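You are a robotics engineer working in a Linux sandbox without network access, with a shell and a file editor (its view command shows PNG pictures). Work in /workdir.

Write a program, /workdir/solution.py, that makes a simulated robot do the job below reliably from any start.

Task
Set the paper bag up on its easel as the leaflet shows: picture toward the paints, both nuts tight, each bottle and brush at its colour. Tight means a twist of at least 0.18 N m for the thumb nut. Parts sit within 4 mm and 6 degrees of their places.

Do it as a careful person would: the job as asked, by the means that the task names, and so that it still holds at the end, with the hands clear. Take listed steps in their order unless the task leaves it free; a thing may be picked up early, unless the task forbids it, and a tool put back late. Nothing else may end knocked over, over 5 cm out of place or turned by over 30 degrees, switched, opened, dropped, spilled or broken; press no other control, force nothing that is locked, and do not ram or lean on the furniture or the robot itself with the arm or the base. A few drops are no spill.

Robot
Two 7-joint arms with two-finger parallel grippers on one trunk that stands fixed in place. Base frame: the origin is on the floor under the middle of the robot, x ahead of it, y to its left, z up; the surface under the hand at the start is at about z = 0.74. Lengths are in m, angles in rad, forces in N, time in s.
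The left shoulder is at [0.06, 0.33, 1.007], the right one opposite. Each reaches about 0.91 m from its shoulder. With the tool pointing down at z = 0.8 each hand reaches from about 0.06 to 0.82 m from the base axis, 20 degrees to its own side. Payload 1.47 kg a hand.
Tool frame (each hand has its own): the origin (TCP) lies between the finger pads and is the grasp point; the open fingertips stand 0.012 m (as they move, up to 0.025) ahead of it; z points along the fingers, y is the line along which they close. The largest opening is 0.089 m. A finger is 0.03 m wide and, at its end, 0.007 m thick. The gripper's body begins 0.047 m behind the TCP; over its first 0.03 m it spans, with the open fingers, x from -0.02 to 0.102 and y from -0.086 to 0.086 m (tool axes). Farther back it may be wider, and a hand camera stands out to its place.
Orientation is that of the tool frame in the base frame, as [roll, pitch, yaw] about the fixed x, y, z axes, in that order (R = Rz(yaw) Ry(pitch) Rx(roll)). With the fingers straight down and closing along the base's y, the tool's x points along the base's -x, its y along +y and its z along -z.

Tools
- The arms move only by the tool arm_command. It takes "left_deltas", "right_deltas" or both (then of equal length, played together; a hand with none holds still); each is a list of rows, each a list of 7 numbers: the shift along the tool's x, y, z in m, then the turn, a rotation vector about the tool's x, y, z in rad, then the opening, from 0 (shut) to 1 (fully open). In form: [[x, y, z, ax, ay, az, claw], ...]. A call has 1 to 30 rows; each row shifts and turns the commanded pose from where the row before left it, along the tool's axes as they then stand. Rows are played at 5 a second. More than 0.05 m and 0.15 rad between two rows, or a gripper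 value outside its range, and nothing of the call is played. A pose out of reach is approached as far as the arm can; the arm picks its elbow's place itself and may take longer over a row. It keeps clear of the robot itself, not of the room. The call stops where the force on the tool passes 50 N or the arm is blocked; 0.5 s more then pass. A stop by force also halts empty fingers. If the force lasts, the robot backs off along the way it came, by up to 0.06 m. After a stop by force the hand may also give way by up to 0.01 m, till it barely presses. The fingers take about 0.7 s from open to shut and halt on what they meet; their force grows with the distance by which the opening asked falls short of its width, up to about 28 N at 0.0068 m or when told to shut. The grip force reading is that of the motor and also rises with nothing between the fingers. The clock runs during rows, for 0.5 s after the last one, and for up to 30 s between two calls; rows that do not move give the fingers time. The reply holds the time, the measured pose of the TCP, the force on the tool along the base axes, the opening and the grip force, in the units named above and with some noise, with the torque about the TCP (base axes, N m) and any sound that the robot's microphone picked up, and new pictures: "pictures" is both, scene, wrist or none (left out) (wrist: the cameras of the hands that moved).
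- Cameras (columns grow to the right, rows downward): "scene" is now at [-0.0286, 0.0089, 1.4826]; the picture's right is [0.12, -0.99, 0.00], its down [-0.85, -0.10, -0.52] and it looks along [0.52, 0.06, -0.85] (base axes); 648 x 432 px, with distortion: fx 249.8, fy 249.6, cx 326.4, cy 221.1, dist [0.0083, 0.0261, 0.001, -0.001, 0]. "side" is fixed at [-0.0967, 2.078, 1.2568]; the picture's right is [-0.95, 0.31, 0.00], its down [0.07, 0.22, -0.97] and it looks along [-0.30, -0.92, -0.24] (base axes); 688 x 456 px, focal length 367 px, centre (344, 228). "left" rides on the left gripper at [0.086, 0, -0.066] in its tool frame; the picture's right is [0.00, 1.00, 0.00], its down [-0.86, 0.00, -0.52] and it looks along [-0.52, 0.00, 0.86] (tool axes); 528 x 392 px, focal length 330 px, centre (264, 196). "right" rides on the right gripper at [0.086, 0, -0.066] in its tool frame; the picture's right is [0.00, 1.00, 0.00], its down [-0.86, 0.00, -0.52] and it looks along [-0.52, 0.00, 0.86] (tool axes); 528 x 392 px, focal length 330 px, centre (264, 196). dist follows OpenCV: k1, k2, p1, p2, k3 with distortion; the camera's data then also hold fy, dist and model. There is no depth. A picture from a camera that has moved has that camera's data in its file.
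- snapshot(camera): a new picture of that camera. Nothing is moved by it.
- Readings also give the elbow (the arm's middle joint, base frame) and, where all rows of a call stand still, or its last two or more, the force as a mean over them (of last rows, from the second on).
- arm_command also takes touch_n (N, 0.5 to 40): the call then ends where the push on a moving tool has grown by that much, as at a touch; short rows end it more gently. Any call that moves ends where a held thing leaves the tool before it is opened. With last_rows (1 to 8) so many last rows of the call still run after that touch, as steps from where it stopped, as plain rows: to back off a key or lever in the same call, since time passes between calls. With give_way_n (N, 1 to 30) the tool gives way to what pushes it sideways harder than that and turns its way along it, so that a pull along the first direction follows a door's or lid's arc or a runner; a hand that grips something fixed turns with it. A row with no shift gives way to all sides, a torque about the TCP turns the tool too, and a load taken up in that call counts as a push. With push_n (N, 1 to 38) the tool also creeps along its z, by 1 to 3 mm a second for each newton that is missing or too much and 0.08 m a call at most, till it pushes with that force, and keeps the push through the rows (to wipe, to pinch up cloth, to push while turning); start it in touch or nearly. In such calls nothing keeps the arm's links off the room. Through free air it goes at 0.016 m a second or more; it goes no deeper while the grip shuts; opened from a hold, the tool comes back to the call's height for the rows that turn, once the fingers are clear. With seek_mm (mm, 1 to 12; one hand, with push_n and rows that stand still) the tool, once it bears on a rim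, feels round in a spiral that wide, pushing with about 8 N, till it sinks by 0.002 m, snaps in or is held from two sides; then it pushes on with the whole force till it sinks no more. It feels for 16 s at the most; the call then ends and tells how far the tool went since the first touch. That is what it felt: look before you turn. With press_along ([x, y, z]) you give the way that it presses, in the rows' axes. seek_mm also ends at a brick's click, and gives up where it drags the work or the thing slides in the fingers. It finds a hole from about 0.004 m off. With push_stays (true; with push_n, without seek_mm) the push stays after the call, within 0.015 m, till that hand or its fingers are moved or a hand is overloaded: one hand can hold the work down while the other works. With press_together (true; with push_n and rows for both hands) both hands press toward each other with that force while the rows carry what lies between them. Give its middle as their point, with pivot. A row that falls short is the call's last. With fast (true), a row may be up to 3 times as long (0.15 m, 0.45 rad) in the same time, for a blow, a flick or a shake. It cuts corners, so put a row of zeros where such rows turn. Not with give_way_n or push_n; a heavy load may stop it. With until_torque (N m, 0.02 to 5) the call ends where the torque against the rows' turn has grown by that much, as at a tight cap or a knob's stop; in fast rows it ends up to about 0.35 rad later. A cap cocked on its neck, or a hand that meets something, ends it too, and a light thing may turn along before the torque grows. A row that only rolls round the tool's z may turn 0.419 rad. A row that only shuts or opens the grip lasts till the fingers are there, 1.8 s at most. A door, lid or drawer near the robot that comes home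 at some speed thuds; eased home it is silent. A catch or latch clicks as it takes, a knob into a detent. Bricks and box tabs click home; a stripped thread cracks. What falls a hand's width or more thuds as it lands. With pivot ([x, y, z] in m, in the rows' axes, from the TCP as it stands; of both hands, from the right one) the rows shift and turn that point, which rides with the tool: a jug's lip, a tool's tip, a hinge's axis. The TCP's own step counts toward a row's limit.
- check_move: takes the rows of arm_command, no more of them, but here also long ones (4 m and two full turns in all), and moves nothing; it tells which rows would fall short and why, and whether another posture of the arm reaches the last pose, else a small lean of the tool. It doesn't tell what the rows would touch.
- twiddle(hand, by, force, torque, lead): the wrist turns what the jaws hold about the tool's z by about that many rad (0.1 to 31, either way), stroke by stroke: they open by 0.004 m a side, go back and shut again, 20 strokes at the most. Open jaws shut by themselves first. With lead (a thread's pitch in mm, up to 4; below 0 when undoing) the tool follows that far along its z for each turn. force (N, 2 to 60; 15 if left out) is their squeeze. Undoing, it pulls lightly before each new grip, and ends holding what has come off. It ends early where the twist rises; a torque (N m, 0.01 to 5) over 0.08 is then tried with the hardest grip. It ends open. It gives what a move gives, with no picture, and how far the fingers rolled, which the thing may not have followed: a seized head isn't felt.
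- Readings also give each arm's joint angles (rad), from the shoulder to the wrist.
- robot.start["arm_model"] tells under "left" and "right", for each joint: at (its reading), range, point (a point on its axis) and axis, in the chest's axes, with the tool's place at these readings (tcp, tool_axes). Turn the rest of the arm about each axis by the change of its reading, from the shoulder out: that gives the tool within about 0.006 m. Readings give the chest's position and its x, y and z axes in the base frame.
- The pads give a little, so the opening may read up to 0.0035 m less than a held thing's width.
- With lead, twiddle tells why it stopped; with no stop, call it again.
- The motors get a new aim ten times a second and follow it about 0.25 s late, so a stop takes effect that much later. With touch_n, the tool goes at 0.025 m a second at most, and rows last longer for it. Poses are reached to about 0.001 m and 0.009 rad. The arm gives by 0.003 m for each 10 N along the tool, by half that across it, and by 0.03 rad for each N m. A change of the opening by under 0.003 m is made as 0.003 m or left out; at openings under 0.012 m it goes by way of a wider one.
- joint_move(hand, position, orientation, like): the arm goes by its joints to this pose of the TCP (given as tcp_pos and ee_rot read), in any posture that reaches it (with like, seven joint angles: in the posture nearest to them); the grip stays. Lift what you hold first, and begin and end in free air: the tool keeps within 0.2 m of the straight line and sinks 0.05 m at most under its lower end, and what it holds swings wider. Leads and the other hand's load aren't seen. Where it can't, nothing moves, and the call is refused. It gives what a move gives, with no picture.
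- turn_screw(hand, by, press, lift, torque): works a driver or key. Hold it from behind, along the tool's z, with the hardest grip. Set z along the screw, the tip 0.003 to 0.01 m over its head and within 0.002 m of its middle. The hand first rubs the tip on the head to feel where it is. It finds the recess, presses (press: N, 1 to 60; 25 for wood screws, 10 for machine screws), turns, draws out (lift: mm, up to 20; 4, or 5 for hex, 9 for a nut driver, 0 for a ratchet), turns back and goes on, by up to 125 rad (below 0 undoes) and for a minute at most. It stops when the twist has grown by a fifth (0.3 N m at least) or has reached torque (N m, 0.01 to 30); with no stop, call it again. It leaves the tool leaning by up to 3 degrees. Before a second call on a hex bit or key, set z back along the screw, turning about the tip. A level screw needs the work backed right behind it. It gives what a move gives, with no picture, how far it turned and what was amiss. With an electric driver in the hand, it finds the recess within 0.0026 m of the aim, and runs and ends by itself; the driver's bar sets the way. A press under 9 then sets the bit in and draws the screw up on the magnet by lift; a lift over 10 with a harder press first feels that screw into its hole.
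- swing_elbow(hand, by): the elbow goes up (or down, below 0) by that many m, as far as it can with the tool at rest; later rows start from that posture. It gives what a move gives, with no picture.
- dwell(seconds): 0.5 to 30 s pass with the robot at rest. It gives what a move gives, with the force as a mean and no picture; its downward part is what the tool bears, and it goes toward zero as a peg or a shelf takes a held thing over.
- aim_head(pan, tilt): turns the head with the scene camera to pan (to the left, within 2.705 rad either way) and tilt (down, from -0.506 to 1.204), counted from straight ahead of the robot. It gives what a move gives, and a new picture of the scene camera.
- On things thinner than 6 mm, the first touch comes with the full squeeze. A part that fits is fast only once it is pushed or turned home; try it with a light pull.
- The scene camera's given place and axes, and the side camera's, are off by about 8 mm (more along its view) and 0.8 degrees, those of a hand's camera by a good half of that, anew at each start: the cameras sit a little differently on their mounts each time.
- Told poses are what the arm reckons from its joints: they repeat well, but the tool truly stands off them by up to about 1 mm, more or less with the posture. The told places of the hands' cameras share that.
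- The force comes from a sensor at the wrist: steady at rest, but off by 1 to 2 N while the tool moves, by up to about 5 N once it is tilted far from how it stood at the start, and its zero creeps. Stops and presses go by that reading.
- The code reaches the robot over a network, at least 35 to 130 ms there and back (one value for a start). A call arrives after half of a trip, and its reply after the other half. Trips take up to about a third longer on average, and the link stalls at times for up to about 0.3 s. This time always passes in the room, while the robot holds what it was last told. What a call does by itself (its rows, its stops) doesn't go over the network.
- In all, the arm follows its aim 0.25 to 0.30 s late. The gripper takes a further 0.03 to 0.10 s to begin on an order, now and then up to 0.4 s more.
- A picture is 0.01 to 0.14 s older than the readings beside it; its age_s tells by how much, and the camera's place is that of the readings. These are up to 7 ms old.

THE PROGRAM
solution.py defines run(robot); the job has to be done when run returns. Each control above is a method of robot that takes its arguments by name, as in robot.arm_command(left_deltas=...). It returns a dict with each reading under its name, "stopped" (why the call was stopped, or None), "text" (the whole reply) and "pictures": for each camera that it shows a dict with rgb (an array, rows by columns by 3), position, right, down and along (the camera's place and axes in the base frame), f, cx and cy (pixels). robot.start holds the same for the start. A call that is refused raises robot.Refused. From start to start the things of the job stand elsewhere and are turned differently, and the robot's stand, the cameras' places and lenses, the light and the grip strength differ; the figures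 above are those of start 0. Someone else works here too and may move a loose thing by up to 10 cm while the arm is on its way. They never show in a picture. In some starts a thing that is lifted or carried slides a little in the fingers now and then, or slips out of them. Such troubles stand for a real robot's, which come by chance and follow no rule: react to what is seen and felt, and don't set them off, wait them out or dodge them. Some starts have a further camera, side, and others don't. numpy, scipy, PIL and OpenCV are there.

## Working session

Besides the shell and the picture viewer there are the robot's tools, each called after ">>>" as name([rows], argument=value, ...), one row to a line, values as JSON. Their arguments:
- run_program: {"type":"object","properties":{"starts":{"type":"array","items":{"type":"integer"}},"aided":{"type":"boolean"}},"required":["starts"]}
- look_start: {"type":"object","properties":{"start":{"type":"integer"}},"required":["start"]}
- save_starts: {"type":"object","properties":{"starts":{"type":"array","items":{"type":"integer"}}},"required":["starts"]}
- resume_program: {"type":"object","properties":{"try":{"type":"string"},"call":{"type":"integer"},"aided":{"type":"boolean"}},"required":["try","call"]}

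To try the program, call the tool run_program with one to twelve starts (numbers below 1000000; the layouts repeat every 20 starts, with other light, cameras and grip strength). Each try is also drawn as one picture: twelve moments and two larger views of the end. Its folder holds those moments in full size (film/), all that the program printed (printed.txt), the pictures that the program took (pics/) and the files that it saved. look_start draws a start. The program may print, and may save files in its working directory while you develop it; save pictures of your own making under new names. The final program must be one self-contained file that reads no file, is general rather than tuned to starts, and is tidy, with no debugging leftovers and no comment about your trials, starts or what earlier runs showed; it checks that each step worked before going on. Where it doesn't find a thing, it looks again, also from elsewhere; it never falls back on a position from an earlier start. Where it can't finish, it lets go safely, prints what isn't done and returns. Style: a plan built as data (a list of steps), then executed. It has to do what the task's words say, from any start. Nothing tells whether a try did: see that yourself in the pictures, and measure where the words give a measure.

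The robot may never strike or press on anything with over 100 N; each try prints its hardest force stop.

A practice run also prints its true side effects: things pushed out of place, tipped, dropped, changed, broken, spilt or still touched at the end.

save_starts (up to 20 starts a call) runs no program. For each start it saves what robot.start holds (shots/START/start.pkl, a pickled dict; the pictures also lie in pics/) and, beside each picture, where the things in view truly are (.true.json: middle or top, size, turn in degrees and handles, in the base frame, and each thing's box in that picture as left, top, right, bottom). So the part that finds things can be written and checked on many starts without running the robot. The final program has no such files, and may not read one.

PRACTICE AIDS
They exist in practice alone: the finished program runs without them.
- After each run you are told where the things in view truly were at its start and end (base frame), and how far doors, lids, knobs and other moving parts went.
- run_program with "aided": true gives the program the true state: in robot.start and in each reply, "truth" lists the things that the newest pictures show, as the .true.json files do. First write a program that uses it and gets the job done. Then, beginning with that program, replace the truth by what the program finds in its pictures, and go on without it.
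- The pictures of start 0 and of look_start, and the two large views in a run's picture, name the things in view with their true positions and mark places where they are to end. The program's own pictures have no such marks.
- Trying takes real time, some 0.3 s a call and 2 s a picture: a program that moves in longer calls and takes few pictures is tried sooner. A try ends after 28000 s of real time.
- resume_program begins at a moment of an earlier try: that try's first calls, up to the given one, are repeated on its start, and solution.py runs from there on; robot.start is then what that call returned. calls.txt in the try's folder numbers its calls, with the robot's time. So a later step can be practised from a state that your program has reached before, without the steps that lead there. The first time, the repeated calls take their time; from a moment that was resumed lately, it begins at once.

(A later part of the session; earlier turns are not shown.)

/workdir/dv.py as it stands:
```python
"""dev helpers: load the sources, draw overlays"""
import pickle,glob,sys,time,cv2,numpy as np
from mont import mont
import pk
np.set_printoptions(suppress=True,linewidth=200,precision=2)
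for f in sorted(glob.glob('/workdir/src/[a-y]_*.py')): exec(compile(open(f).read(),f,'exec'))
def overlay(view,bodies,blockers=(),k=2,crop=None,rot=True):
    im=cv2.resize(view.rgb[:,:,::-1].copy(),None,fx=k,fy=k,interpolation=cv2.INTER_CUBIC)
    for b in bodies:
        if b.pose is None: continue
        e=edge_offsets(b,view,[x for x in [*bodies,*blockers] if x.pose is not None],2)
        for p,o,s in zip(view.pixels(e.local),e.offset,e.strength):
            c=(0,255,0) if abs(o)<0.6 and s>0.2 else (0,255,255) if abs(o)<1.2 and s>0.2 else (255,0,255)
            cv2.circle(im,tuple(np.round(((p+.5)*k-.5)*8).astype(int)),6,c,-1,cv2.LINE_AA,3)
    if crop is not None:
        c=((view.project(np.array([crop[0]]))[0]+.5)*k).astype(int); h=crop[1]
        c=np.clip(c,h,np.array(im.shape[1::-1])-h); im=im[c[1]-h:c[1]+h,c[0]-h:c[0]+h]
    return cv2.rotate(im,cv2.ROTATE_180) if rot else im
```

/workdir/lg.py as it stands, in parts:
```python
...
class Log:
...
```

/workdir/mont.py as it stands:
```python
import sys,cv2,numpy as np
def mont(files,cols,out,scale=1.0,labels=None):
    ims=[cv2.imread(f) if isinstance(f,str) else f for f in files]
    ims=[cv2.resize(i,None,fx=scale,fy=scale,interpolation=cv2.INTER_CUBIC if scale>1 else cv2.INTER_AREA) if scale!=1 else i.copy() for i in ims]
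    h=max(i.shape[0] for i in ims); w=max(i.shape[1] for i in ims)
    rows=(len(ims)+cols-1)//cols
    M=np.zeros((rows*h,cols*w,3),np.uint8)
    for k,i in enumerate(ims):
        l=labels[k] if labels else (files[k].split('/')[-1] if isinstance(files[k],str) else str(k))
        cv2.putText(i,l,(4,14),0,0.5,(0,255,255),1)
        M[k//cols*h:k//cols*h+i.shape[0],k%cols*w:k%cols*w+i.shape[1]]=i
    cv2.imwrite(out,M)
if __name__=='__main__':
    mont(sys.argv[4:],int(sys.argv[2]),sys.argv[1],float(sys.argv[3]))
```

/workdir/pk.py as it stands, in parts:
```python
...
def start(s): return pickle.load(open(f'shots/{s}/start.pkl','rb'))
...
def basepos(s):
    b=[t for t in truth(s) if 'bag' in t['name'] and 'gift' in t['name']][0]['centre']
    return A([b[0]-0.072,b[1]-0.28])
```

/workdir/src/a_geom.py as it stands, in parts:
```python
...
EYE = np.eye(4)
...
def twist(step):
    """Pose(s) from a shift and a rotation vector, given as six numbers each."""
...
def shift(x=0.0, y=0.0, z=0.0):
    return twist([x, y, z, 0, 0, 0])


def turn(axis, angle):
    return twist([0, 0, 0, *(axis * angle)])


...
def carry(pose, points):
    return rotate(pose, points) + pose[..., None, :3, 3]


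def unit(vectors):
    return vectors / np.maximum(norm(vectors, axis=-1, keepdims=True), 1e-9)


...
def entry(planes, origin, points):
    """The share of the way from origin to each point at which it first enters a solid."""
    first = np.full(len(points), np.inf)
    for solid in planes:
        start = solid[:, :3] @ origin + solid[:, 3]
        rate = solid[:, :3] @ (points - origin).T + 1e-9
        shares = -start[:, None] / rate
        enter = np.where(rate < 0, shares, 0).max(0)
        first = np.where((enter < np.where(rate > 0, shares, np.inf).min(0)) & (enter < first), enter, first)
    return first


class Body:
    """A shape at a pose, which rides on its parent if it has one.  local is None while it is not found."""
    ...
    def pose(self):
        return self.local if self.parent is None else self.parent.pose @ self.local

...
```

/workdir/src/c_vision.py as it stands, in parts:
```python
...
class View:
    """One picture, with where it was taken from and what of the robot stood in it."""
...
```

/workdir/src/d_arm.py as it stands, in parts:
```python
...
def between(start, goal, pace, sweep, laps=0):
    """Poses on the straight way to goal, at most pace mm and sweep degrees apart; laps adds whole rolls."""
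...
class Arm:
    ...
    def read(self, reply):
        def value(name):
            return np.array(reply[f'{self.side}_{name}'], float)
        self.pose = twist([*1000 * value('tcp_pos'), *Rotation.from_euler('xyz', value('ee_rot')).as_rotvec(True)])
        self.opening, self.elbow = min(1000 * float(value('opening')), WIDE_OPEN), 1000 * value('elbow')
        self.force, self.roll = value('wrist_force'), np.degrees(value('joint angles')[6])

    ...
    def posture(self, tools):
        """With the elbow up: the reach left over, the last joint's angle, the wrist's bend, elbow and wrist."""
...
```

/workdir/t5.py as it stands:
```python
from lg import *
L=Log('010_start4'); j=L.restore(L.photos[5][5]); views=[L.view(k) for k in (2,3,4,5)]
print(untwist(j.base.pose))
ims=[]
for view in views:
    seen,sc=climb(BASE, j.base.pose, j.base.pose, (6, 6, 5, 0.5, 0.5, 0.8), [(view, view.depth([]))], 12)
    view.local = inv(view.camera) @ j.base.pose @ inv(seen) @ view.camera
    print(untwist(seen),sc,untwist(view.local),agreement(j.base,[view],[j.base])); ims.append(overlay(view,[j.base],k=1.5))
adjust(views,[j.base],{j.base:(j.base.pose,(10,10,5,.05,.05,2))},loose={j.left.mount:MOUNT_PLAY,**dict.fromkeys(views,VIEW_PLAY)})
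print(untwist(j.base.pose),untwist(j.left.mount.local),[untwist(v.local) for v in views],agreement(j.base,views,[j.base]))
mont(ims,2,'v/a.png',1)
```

View /workdir/v/a.png

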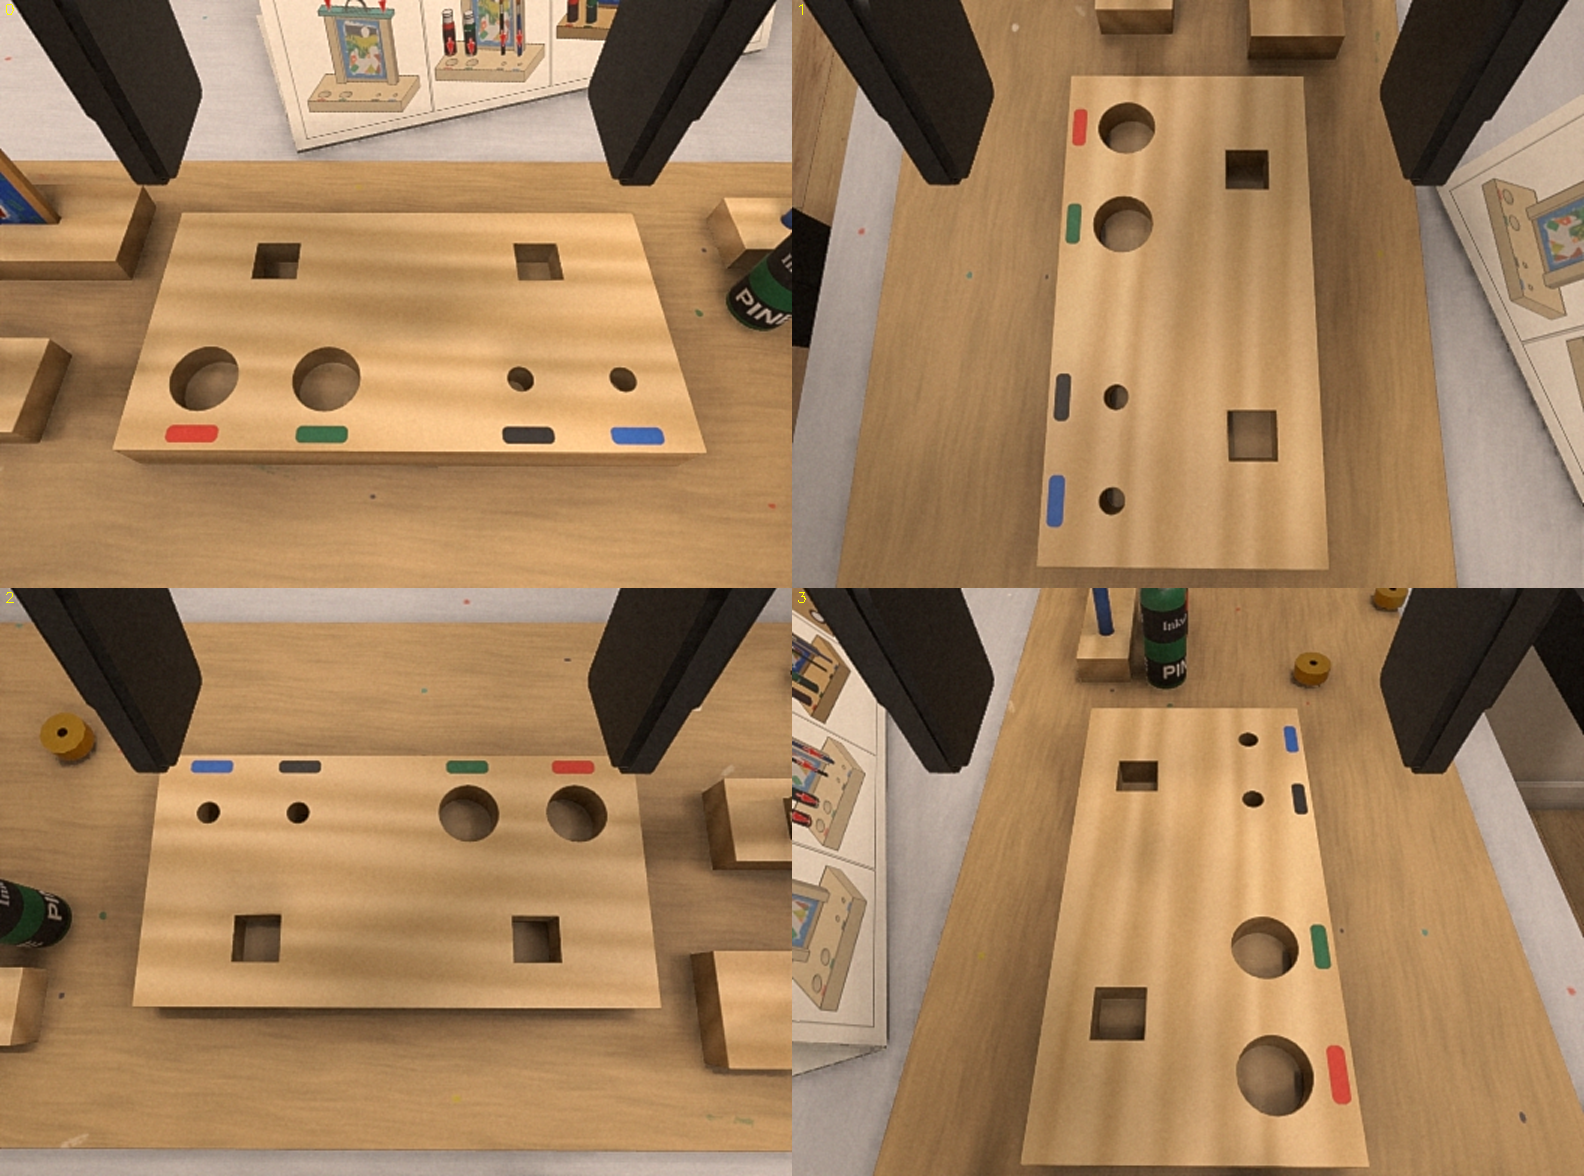

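```bash
cd /workdir; python - <<'E'
p='src/a_geom.py'; s=open(p).read()
s=s.replace("""        start = solid[:, :3] @ origin + solid[:, 3]
        rate""","""        start = solid[:, :3] @ origin + solid[:, 3]
        if start.max() < 0:
            continue
        rate""")
s=s.replace("at which it first enters a solid.","at which it first enters a solid from outside.")
open(p,'w').write(s)
E
python t5.py; python - <<'E'
from lg import *
L=Log('010_start18')
for k in(2,3): 
    e=L.calls[k]; print(e[2]); print(np.array(list(e[3].values())[0]).round(3)); print(e[4]['text'])
print(L.start['text'])
E
```

```text
[ 530.5 -103.5  749.     0.     0.     0. ]
[ 528.05 -103.71  751.7    -0.05   -0.1    -0.37] 1387.650082668843 [-0.82  1.16  3.6   0.1   0.23 -0.29] (np.float64(0.9947882388020941), np.float64(2395.102342581319))
[ 527.76 -102.69  751.66    0.21    0.03   -0.27] 1175.0621887538177 [-2.89 -0.31  2.42  0.21  0.04 -0.27] (np.float64(1.0000000000000002), np.float64(1905.2069953547016))
[ 526.76 -103.95  751.59    0.2     0.17   -0.28] 1127.1767249410454 [-1.76 -3.36  1.7   0.17  0.25 -0.23] (np.float64(0.9970357139547108), np.float64(1857.978013811492))
[ 528.2  -104.67  751.75   -0.13    0.16   -0.35] 1289.2932297161612 [ 0.71 -1.76  1.77  0.13  0.32 -0.22] (np.float64(1.0000000000000004), np.float64(2101.8356347407425))
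[ 527.91 -103.85  749.53    0.     -0.01   -0.1 ] [-1.79 -0.79  1.59  0.14  0.32 -0.12] [array([ 0.02,  0.19,  0.04, -0.01, -0.01, -0.02]), array([ 0.03, -0.1 , -0.01, -0.  ,  0.01,  0.01]), array([ 0.02, -0.  ,  0.01, -0.  ,  0.  ,  0.03]), array([-0.13, -0.11, -0.01,  0.02,  0.  , -0.02])] (np.float64(0.9980179037898049), np.float64(8229.133331997335))
check_move
[[ 0.01 -0.03 -0.01  0.   -0.    0.13  1.  ]
 [ 0.01 -0.03 -0.01  0.   -0.    0.13  1.  ]
 [ 0.   -0.03 -0.01  0.   -0.    0.13  1.  ]
 [-0.   -0.03 -0.01  0.   -0.    0.13  1.  ]
 [-0.01 -0.03 -0.01  0.   -0.    0.13  1.  ]
 [-0.01 -0.03 -0.01  0.   -0.    0.13  1.  ]
 [-0.01 -0.03 -0.01  0.   -0.    0.13  1.  ]
 [-0.02 -0.03 -0.01  0.   -0.    0.13  1.  ]
 [-0.02 -0.03 -0.01  0.   -0.    0.13  1.  ]
 [-0.03 -0.02 -0.01  0.   -0.    0.13  1.  ]
 [-0.03 -0.02 -0.01  0.   -0.    0.13  1.  ]
 [-0.03 -0.01 -0.01  0.   -0.    0.13  1.  ]
 [-0.    0.    0.   -0.   -0.   -0.    1.  ]]
every row is in reach
arm_command
[[ 0.01 -0.03 -0.01  0.   -0.    0.13  1.  ]
 [ 0.01 -0.03 -0.01  0.   -0.    0.13  1.  ]
 [ 0.   -0.03 -0.01  0.   -0.    0.13  1.  ]
 [-0.   -0.03 -0.01  0.   -0.    0.13  1.  ]
 [-0.01 -0.03 -0.01  0.   -0.    0.13  1.  ]
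 [-0.01 -0.03 -0.01  0.   -0.    0.13  1.  ]
 [-0.01 -0.03 -0.01  0.   -0.    0.13  1.  ]
 [-0.02 -0.03 -0.01  0.   -0.    0.13  1.  ]
 [-0.02 -0.03 -0.01  0.   -0.    0.13  1.  ]
 [-0.03 -0.02 -0.01  0.   -0.    0.13  1.  ]
 [-0.03 -0.02 -0.01  0.   -0.    0.13  1.  ]
 [-0.03 -0.01 -0.01  0.   -0.    0.13  1.  ]
 [-0.    0.    0.   -0.   -0.   -0.    1.  ]]
time: 4.0
left_tcp_pos: [0.3676, 0.1341, 1.1163]
left_ee_rot: [-3.141, 0.0, -3.14]
left_wrist_force: [-0.2, -0.1, 0.0]
left_ft_torque: [0.02, -0.02, 0.0]
left_opening: 0.0889
left_finger_force: 0.0
left_joint angles: [1.049, -0.401, -0.368, 1.976, -0.141, 1.545, -2.429]
left_elbow: [0.0419, 0.3999, 1.296]
right_tcp_pos: [0.3938, -0.2705, 1.0428]
right_ee_rot: [3.138, 0.004, 2.709]
right_wrist_force: [-0.2, -0.3, 0.2]
right_ft_torque: [0.05, -0.04, 0.0]
right_opening: 0.0889
right_finger_force: 0.1
right_joint angles: [1.072, -0.658, -0.67, 2.26, -0.394, 1.433, -2.14]
right_elbow: [0.0182, -0.474, 1.2639]
right joints allow a turn about the tool's z of: [6.283, -1.92]
the right forearm leant on something, up to 22 N
chest position: [-0.0, 0.0001, 1.0072]
chest axes: [[1.0, 0.0, 0.0], [0.0, 1.0, -0.0001], [0.0, 0.0001, 1.0]]
head pan, tilt: [0.042, 0.862]
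stops so far: 1
stopped in row 5 (right hand): the arm was blocked; the commanded pose is now the measured one
time: 0.0
left_tcp_pos: [0.368, 0.1345, 1.1163]
left_ee_rot: [-3.141, 0.0, -3.14]
left_wrist_force: [0.0, 0.0, 0.0]
left_ft_torque: [0.0, 0.0, 0.0]
left_opening: 0.0889
left_finger_force: 0.0
left_joint angles: [1.049, -0.401, -0.37, 1.976, -0.141, 1.545, -2.431]
left_elbow: [0.0419, 0.3999, 1.296]
right_tcp_pos: [0.4315, -0.1669, 1.0133]
right_ee_rot: [-3.142, 0.0, -3.141]
right_wrist_force: [0.0, 0.0, 0.0]
right_ft_torque: [0.0, 0.0, 0.0]
right_opening: 0.0889
right_finger_force: 0.1
right_joint angles: [1.443, -0.41, -0.887, 2.147, -0.328, 1.278, -2.445]
right_elbow: [0.0902, -0.4211, 1.2891]
chest position: [-0.0, 0.0001, 1.0072]
chest axes: [[1.0, 0.0004, 0.0], [-0.0004, 1.0, 0.0], [0.0, 0.0, 1.0]]
head pan, tilt: [0.042, 0.862]
```

View /workdir/runs/010_start18/film.png

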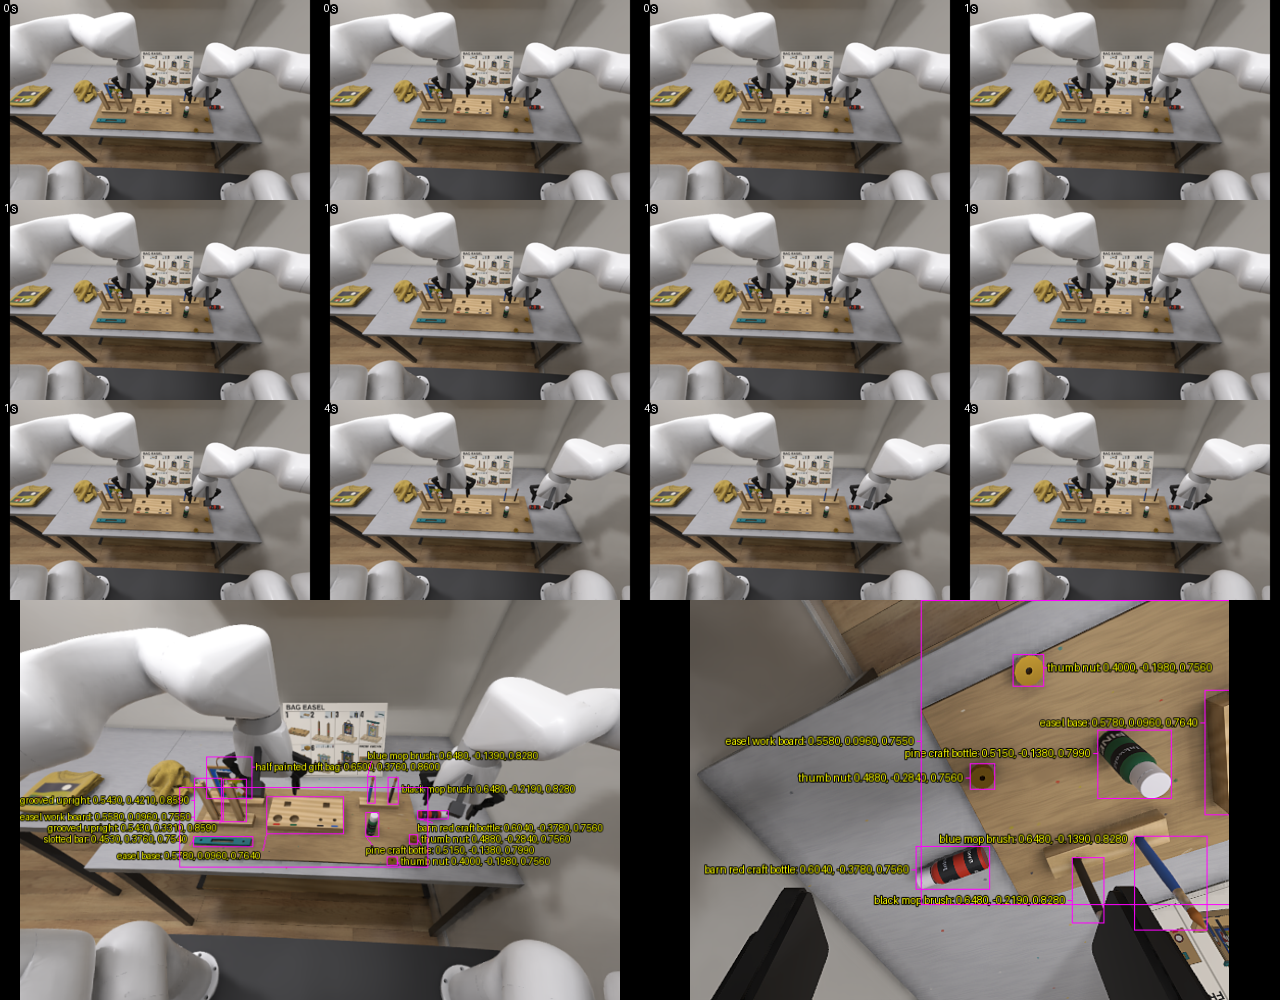

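```bash
cd /workdir; ls shots/18/pics shots/0/pics | grep png; python - <<'E'
import cv2,glob
from mont import mont
ims=[];nm=[]
for s in (18,0,1,7):
    for c in ('scene','side'):
        f=glob.glob(f'shots/{s}/pics/*{c}.png')
        if f: ims.append(cv2.resize(cv2.imread(f[0]),(688,456))); nm.append(f'{s} {c}')
mont(ims,2,'v/a.png',1.1,nm)
E
```

```text
000_left.png
000_right.png
000_scene.png
000_side.png
000_left.png
000_right.png
000_scene.png
000_side.png
```

View /workdir/v/a.png

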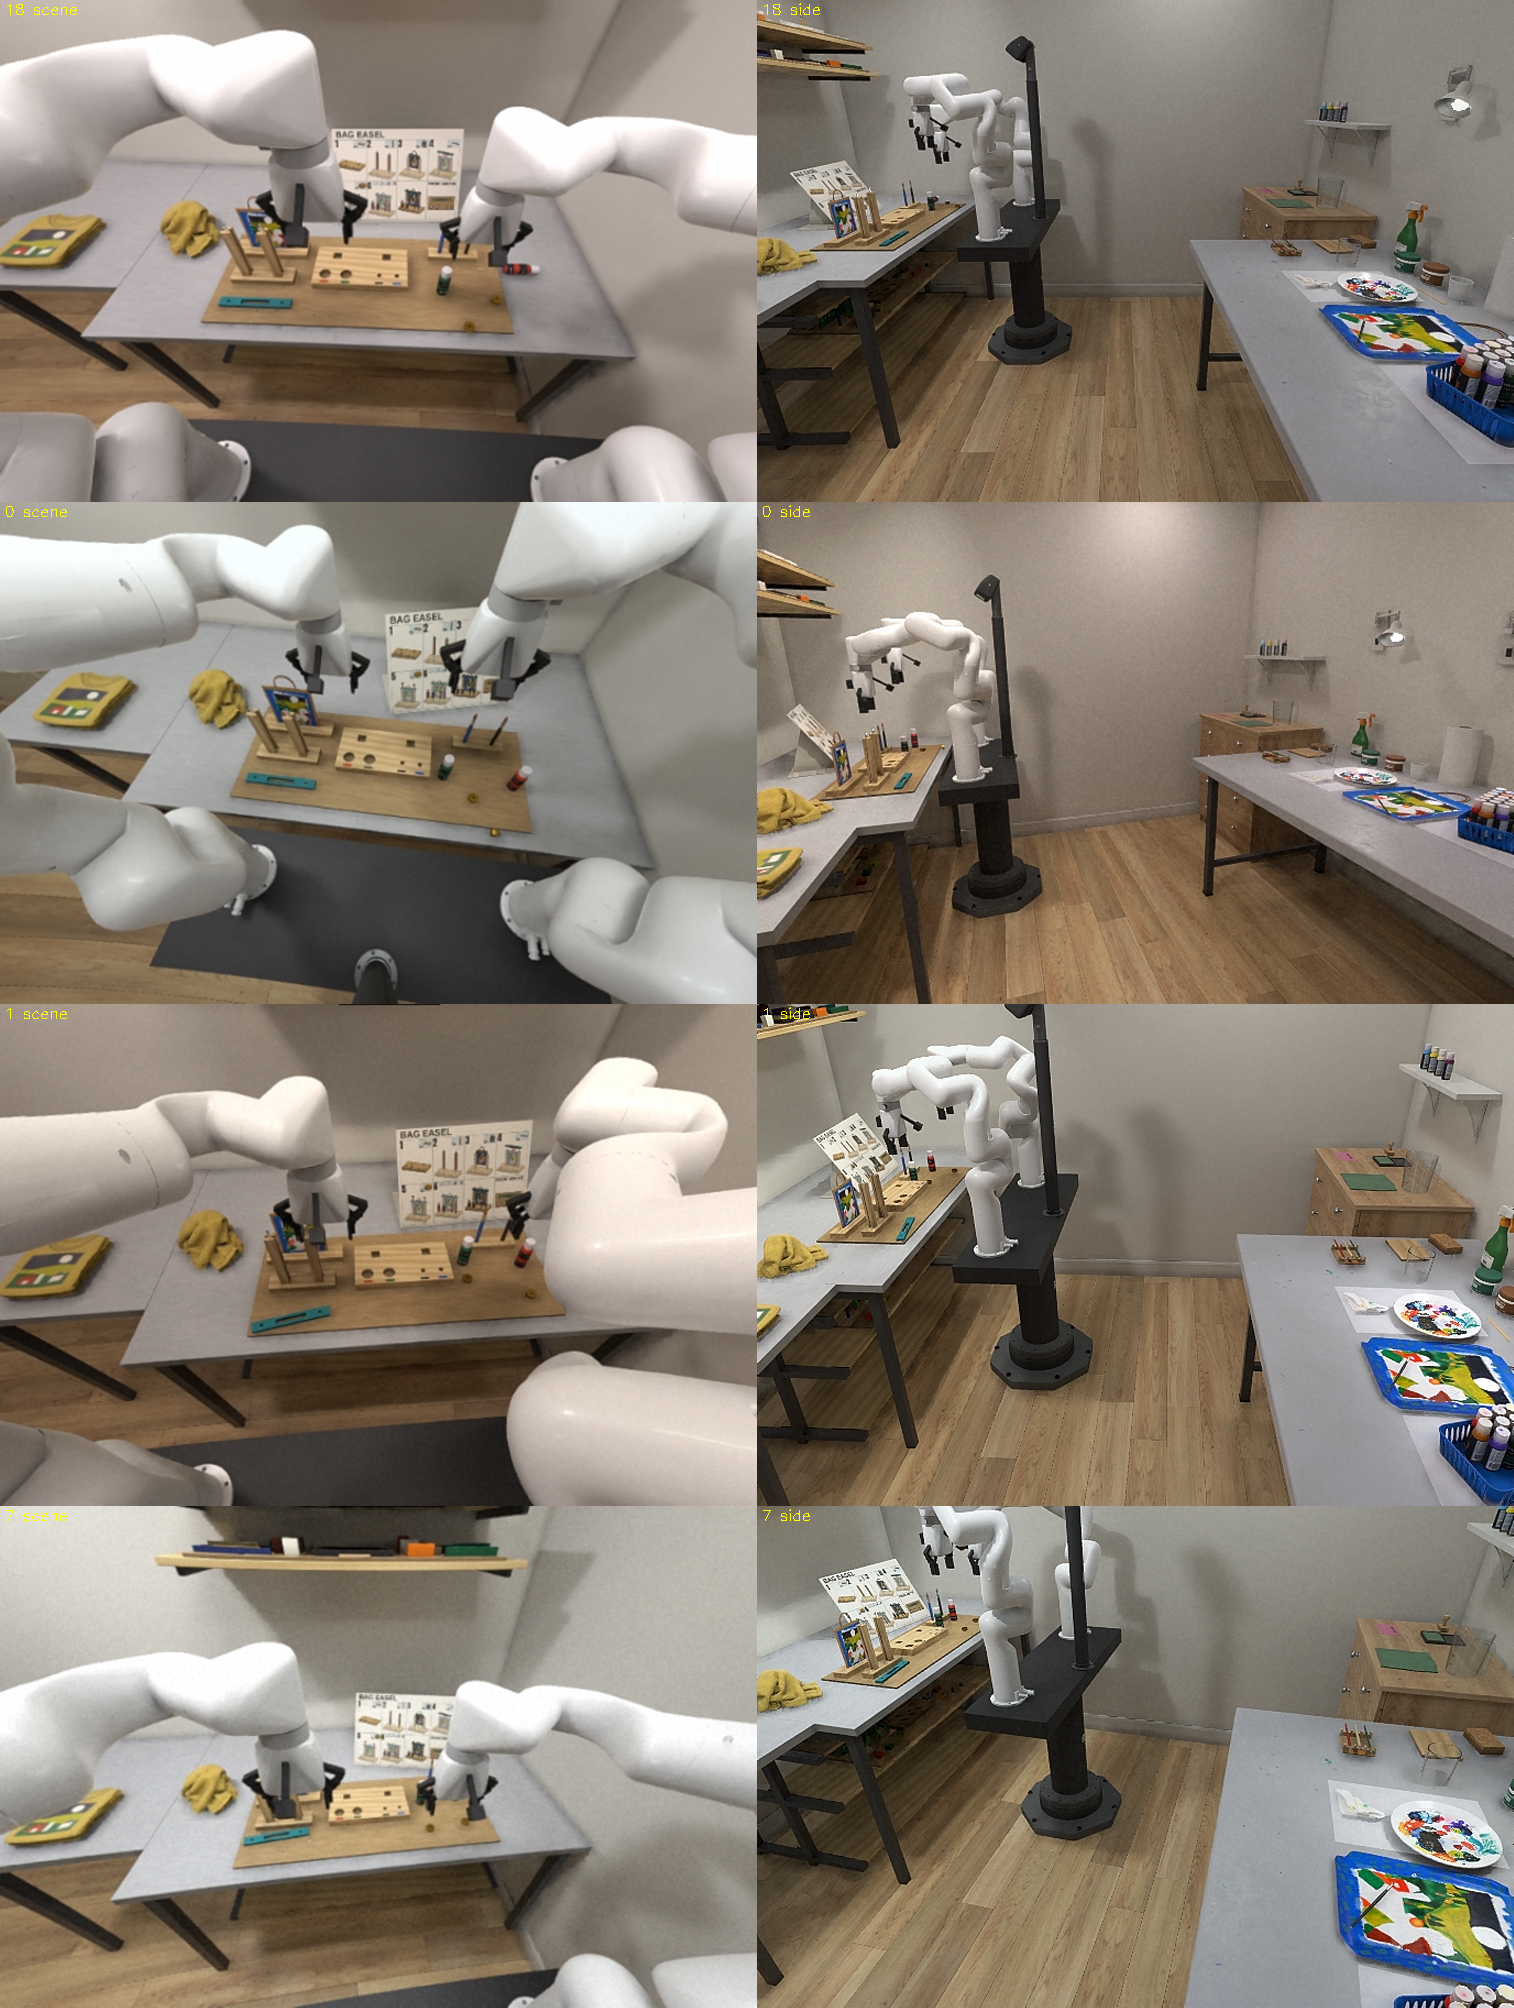

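```bash
cd /workdir; cat > t6.py <<'E'
from lg import *
for s,px in ((18,(634,357)),(0,(652,866-502)),(7,(592,1849-1506))):
    pic=pk.start(s)['pictures']['scene']; v=View(pic,Body(None,EYE))
    p=np.array(px)/1.1*[648/688,432/456]
    K=np.array([[pic['f'],0,pic['cx']],[0,pic['fy'],pic['cy']],[0,0,1]]); u=cv2.undistortPoints(p[None,None],K,np.array(pic['dist']))[0,0]
    d=v.told[:3,:3]@[*u,1]; P=v.told[:3,3]+d*(740-v.told[2,3])/d[2]; print(s,P,P[:2]-pk.basepos(s)*1000)
def swivel(arm):
    at=arm.posture(arm.pose); line=unit(at.wrist-arm.shoulder); up=unit(Z-line*line[2]); side=np.cross(line,up); e=arm.elbow-arm.shoulder
    return np.degrees(np.arctan2(e@side,e@up))*-arm.sign, at
for run in ('010_start4','010_start3','010_start7','010_start0'):
    L=Log(run); print(run)
    for r,name in [(L.start,'start')]+[(e[4],e[2]) for e in L.calls.values() if e[2] in('arm_command','swing_elbow')]:
        out=name[:5]
        for arm in L.job.arms:
            arm.read(r); sw,at=swivel(arm); out+=f' | {arm.pose[:3,3].round()} sw {sw:4.0f} el {arm.elbow.round()} q {np.round(r[arm.side+"_joint angles"],1)}'
        print(out)
E
python t6.py; python -c "
import pk,pprint; pprint.pprint(pk.start(0)['arm_model']['right'],width=200)"
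```

```text
18 [ 334.97 -593.93  740.  ] [-243.03 -689.93]
0 [ 205.09 -611.88  740.  ] [-222.91 -657.88]
7 [ 423.86 -724.36  740.  ] [-254.14 -670.36]
010_start4
start | [ 454.   91. 1029.] sw   -0 el [  89.  311. 1303.] q [ 0.5 -0.1  0.   1.9  0.   1.3 -2.6] | [ 387. -254. 1078.] sw   41 el [  49. -502. 1250.] q [ 1.3 -0.7 -0.7  2.2 -0.5  1.6 -2.4]
arm_c | [ 454.   91. 1029.] sw   -0 el [  89.  311. 1303.] q [ 0.5 -0.1  0.   1.9  0.   1.3 -2.6] | [ 300. -540. 1121.] sw   56 el [ -89. -468. 1224.] q [ 0.6 -0.9 -0.7  2.  -0.5  1.8 -1.7]
arm_c | [488. -98. 944.] sw    5 el [ 199.  211. 1242.] q [ 0.7  0.5  0.2  1.5 -0.1  1.2 -2.3] | [ 300. -540. 1120.] sw   56 el [ -89. -468. 1224.] q [ 0.6 -0.9 -0.7  2.  -0.6  1.8 -1.7]
arm_c | [ 530. -104.  953.] sw   -1 el [ 194.  220. 1249.] q [ 0.7  0.4 -0.   1.6  0.3  1.  -1.1] | [ 300. -540. 1120.] sw   56 el [ -89. -468. 1224.] q [ 0.6 -0.9 -0.7  2.  -0.6  1.8 -1.7]
arm_c | [ 530. -105.  952.] sw  -13 el [ 147.  178. 1247.] q [ 1.2  0.5 -0.5  1.6 -0.   0.9  0.8] | [ 300. -540. 1120.] sw   56 el [ -89. -468. 1224.] q [ 0.6 -0.9 -0.7  2.  -0.6  1.8 -1.7]
arm_c | [531. -50. 943.] sw  -22 el [ 166.  166. 1232.] q [ 1.2  0.6 -0.6  1.4  0.3  1.2  2. ] | [ 300. -540. 1120.] sw   56 el [ -89. -468. 1224.] q [ 0.6 -0.9 -0.7  2.  -0.6  1.8 -1.7]
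010_start3
start | [436. 684. 988.] sw   -3 el [ 134.  387. 1290.] q [-0.5  0.1 -0.3  1.8  0.   1.2  2.4] | [ 408. -220. 1038.] sw   34 el [  69. -478. 1265.] q [ 1.4 -0.6 -0.8  2.2 -0.4  1.4 -2.4]
arm_c | [436. 683. 989.] sw   -3 el [ 134.  387. 1290.] q [-0.5  0.1 -0.3  1.8  0.   1.2  2.4] | [ 299. -540. 1120.] sw   55 el [ -91. -465. 1225.] q [ 0.6 -0.9 -0.7  2.  -0.5  1.8 -1.7]
arm_c | [450. 267. 959.] sw    0 el [  42.  334. 1304.] q [ 0.2 -0.2 -0.   2.3 -0.   1.1 -0.8] | [ 299. -540. 1120.] sw   55 el [ -91. -465. 1225.] q [ 0.6 -0.9 -0.7  2.  -0.5  1.8 -1.7]
arm_c | [457.  46. 943.] sw    1 el [ 125.  288. 1294.] q [ 0.5  0.1  0.2  2.  -0.   1.  -2.5] | [ 299. -540. 1120.] sw   55 el [ -91. -465. 1225.] q [ 0.6 -0.9 -0.7  2.  -0.5  1.8 -1.7]
arm_c | [533.  43. 952.] sw    1 el [ 158.  286. 1285.] q [ 0.4  0.2  0.   1.9  0.3  0.9 -1.3] | [ 299. -540. 1120.] sw   55 el [ -91. -465. 1225.] q [ 0.6 -0.9 -0.7  2.  -0.5  1.8 -1.7]
arm_c | [533.  43. 952.] sw   -0 el [ 130.  280. 1292.] q [ 0.7  0.1 -0.1  2.  -0.2  0.7  0.8] | [ 299. -540. 1120.] sw   55 el [ -91. -465. 1225.] q [ 0.6 -0.9 -0.7  2.  -0.5  1.8 -1.7]
arm_c | [532.  97. 943.] sw   -3 el [ 156.  271. 1283.] q [ 0.6  0.2 -0.2  1.9  0.   1.1  2. ] | [ 299. -540. 1120.] sw   55 el [ -91. -465. 1225.] q [ 0.6 -0.9 -0.7  2.  -0.5  1.8 -1.7]
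010_start7
start | [ 381.   90. 1114.] sw    0 el [  44.  344. 1304.] q [ 0.7 -0.2 -0.   1.9 -0.   1.5 -2.5] | [ 405. -224. 1038.] sw   35 el [  66. -482. 1263.] q [ 1.4 -0.6 -0.8  2.2 -0.5  1.4 -2.4]
arm_c | [ 381.   90. 1114.] sw    0 el [  44.  344. 1304.] q [ 0.7 -0.2 -0.   1.9 -0.   1.5 -2.5] | [ 299. -540. 1120.] sw   55 el [ -90. -466. 1225.] q [ 0.6 -0.9 -0.7  2.  -0.5  1.8 -1.7]
arm_c | [563. -50. 919.] sw    0 el [ 188.  223. 1253.] q [ 0.7  0.4  0.   1.7 -0.3  0.8 -2.3] | [ 299. -540. 1120.] sw   55 el [ -90. -467. 1225.] q [ 0.6 -0.9 -0.7  2.  -0.6  1.8 -1.7]
arm_c | [651. -67. 950.] sw   -4 el [ 244.  205. 1205.] q [ 0.6  0.7 -0.1  1.2  0.3  1.  -1.1] | [ 299. -540. 1120.] sw   55 el [ -90. -467. 1225.] q [ 0.6 -0.9 -0.7  2.  -0.6  1.8 -1.7]
arm_c | [625. -58. 945.] sw  -28 el [ 139.  146. 1227.] q [ 1.4  0.6 -0.8  1.7  0.   0.5  0.7] | [ 299. -540. 1120.] sw   55 el [ -90. -466. 1225.] q [ 0.6 -0.9 -0.7  2.  -0.6  1.8 -1.7]
arm_c | [634.  21. 927.] sw  -28 el [ 171.  166. 1229.] q [ 1.2  0.6 -0.9  1.7  0.6  0.8  1.7] | [ 299. -540. 1120.] sw   55 el [ -90. -466. 1225.] q [ 0.6 -0.9 -0.7  2.  -0.6  1.8 -1.7]
010_start0
start | [ 431.  170. 1028.] sw    5 el [  48.  357. 1303.] q [ 0.7 -0.3 -0.2  2.1 -0.1  1.3 -2.7] | [ 370. -128. 1119.] sw   10 el [  40. -391. 1298.] q [ 1.  -0.4 -0.3  2.  -0.1  1.5 -2.4]
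arm_c | [ 431.  170. 1028.] sw    5 el [  48.  357. 1303.] q [ 0.7 -0.3 -0.2  2.1 -0.1  1.3 -2.7] | [ 300. -540. 1120.] sw   41 el [ -87. -413. 1252.] q [ 0.3 -0.7 -0.6  2.1 -0.4  1.7 -1.8]
arm_c | [378.  55. 944.] sw    1 el [  71.  325. 1304.] q [ 0.8 -0.1 -0.1  2.3 -0.   1.  -2.4] | [ 300. -540. 1120.] sw   41 el [ -87. -413. 1252.] q [ 0.3 -0.7 -0.6  2.1 -0.4  1.7 -1.8]
arm_c | [438.  44. 952.] sw    0 el [  87.  316. 1303.] q [ 0.7 -0.1 -0.1  2.2  0.3  0.9 -1.2] | [ 300. -540. 1120.] sw   41 el [ -87. -413. 1252.] q [ 0.3 -0.7 -0.6  2.1 -0.4  1.7 -1.8]
arm_c | [438.  44. 952.] sw   -1 el [  68.  314. 1304.] q [ 0.5 -0.1  0.2  2.3 -0.3  0.7  0.9] | [ 300. -540. 1120.] sw   41 el [ -87. -413. 1252.] q [ 0.3 -0.7 -0.6  2.1 -0.4  1.7 -1.8]
arm_c | [437.  97. 944.] sw   -0 el [  88.  310. 1303.] q [ 0.4 -0.1  0.2  2.2  0.   1.   2.1] | [ 300. -540. 1120.] sw   41 el [ -87. -413. 1252.] q [ 0.3 -0.7 -0.6  2.1 -0.4  1.7 -1.8]
{'at': [0.99257, -0.37682, -0.32341, 1.95669, -0.11781, 1.54025, -2.44817],
 'axis': [[0.0, 0.0, 1.0], [-0.8375, 0.5465, 0.0], [-0.2011, -0.3081, 0.9298], [-0.6326, 0.7656, 0.1169], [0.7686, 0.6391, -0.0267], [-0.6394, 0.7689, -0.0006], [0.0033, 0.002, -1.0]],
 'point': [[0.06, -0.33, 0.0], [0.06, -0.33, 0.0], [0.0011, -0.4203, 0.2724], [0.0403, -0.3906, 0.2908], [0.311, -0.1774, 0.3586], [0.311, -0.1774, 0.3586], [0.3697, -0.1286, 0.2618]],
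 'range': [[-3.05433, 3.05433], [-2.02458, 2.05949], [-3.05433, 3.05433], [-0.05236, 3.15905], [-3.05433, 3.05433], [-1.65806, 3.10669], [-3.05433, 3.05433]],
 'slides': [False, False, False, False, False, False, False],
 'tcp': [0.3702, -0.1283, 0.112],
 'tool_axes': [[-1.0, -0.0002, -0.0033], [-0.0002, 1.0, 0.002], [0.0033, 0.002, -1.0]]}
```

```bash
cd /workdir; cat > t7.py <<'E'
from lg import *
def chain(m,q):
    T=EYE.copy(); ax=[];pt=[]
    for a,p,d in zip(np.array(m['axis']),np.array(m['point'])*1000,q-np.array(m['at'])):
        ax.append(T[:3,:3]@a); pt.append(carry(T,p)[0]); T=T@shift(*p)@turn(unit(a),np.degrees(d))@shift(*-p)
    tool=EYE.copy(); tool[:3,:3]=Rotation.from_matrix(np.array(m['tool_axes']).T).as_matrix(); tool[:3,3]=np.array(m['tcp'])*1000
    return T@tool,np.array(ax),np.array(pt)
def sim(m,q,rows,W=np.ones(7),pull=0,rest=None):
    T,_,_=chain(m,q)
    for r in rows:
        G=T@twist([*np.array(r[:3])*1000,*np.degrees(r[3:6])])
        for P in between(T,G,12,3):
            C,ax,pt=chain(m,q); J=np.r_[np.cross(ax,C[:3,3]-pt).T/1000,ax.T]
            e=np.r_[(P[:3,3]-C[:3,3])/1000,Rotation.from_matrix(P[:3,:3]@C[:3,:3].T).as_rotvec()]
            Jp=W[:,None]*np.linalg.pinv(J*W); q=q+Jp@e
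        T=G
    return q
for run in ('010_start4','010_start3','010_start7','010_start0'):
    L=Log(run); prev=L.start
    for e in L.calls.values():
        if e[2]!='arm_command': continue
        side=list(e[3])[0].split('_')[0]; m=L.start['arm_model'][side]; q0=np.array(prev[side+'_joint angles']); q1=np.array(e[4][side+'_joint angles'])
        q=sim(m,q0,e[3][side+'_deltas']); print(run,side,len(e[3][side+'_deltas']),'real',q1,'sim-real',q-q1); prev=e[4]
E
python t7.py
```

```text
010_start4 right 13 real [ 0.57 -0.88 -0.73  2.03 -0.55  1.8  -1.65] sim-real [ 0. -0. -0.  0. -0. -0. -0.]
010_start4 left 6 real [ 0.66  0.49  0.16  1.46 -0.08  1.2  -2.31] sim-real [ 0.02 -0.   -0.02  0.    0.01 -0.   -0.01]
010_start4 left 13 real [ 0.7   0.45 -0.03  1.55  0.31  0.97 -1.05] sim-real [-0.01 -0.    0.02  0.   -0.01 -0.01  0.  ]
010_start4 left 13 real [ 1.18  0.47 -0.46  1.59 -0.03  0.9   0.81] sim-real [-0.    0.    0.   -0.    0.    0.01 -0.  ]
010_start4 left 13 real [ 1.16  0.56 -0.65  1.45  0.35  1.24  2.05] sim-real [-0.   -0.    0.    0.01 -0.   -0.01  0.  ]
010_start3 right 13 real [ 0.56 -0.87 -0.72  2.04 -0.55  1.8  -1.65] sim-real [ 0.01 -0.01 -0.   -0.   -0.    0.01  0.  ]
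010_start3 left 30 real [ 0.17 -0.24 -0.01  2.32 -0.    1.06 -0.8 ] sim-real [-0.01  0.    0.01 -0.    0.    0.    0.  ]
010_start3 left 17 real [ 0.47  0.09  0.15  2.01 -0.02  1.05 -2.51] sim-real [ 0.01 -0.   -0.01  0.    0.   -0.   -0.  ]
010_start3 left 13 real [ 0.41  0.19  0.05  1.9   0.35  0.94 -1.31] sim-real [ 0.02  0.   -0.02 -0.   -0.    0.    0.  ]
010_start3 left 13 real [ 0.67  0.12 -0.07  2.03 -0.25  0.74  0.75] sim-real [ 0.02  0.   -0.02 -0.    0.01  0.01 -0.  ]
010_start3 left 13 real [ 0.64  0.21 -0.19  1.85  0.04  1.08  2.  ] sim-real [ 0.01 -0.   -0.02  0.    0.01 -0.   -0.01]
010_start7 right 13 real [ 0.57 -0.88 -0.72  2.04 -0.55  1.8  -1.66] sim-real [-0. -0.  0. -0. -0. -0.  0.]
010_start7 left 8 real [ 0.7   0.42  0.01  1.71 -0.28  0.8  -2.26] sim-real [ 0.02 -0.   -0.02  0.    0.01 -0.01 -0.01]
010_start7 left 13 real [ 0.62  0.67 -0.11  1.24  0.26  0.98 -1.14] sim-real [-0.  0.  0. -0.  0.  0.  0.]
010_start7 left 13 real [ 1.35  0.61 -0.81  1.72  0.04  0.48  0.72] sim-real [ 0.    0.    0.   -0.   -0.01  0.01  0.  ]
010_start7 left 13 real [ 1.18  0.6  -0.85  1.65  0.63  0.83  1.68] sim-real [-0.01 -0.    0.01  0.   -0.   -0.   -0.  ]
010_start0 right 13 real [ 0.33 -0.74 -0.65  2.05 -0.42  1.7  -1.81] sim-real [ 0.  0.  0.  0. -0. -0.  0.]
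010_start0 left 5 real [ 0.8  -0.14 -0.08  2.26 -0.01  1.02 -2.42] sim-real [ 0.01  0.   -0.01 -0.    0.    0.   -0.  ]
010_start0 left 13 real [ 0.65 -0.07 -0.1   2.23  0.34  0.86 -1.23] sim-real [ 0.02 -0.   -0.02  0.01  0.   -0.01 -0.  ]
010_start0 left 13 real [ 0.54 -0.12  0.18  2.3  -0.28  0.74  0.9 ] sim-real [ 0.03  0.   -0.03 -0.01  0.    0.01 -0.  ]
010_start0 left 13 real [ 0.39 -0.06  0.15  2.18  0.02  1.02  2.11] sim-real [ 0.02 -0.   -0.01  0.   -0.01 -0.    0.01]
```

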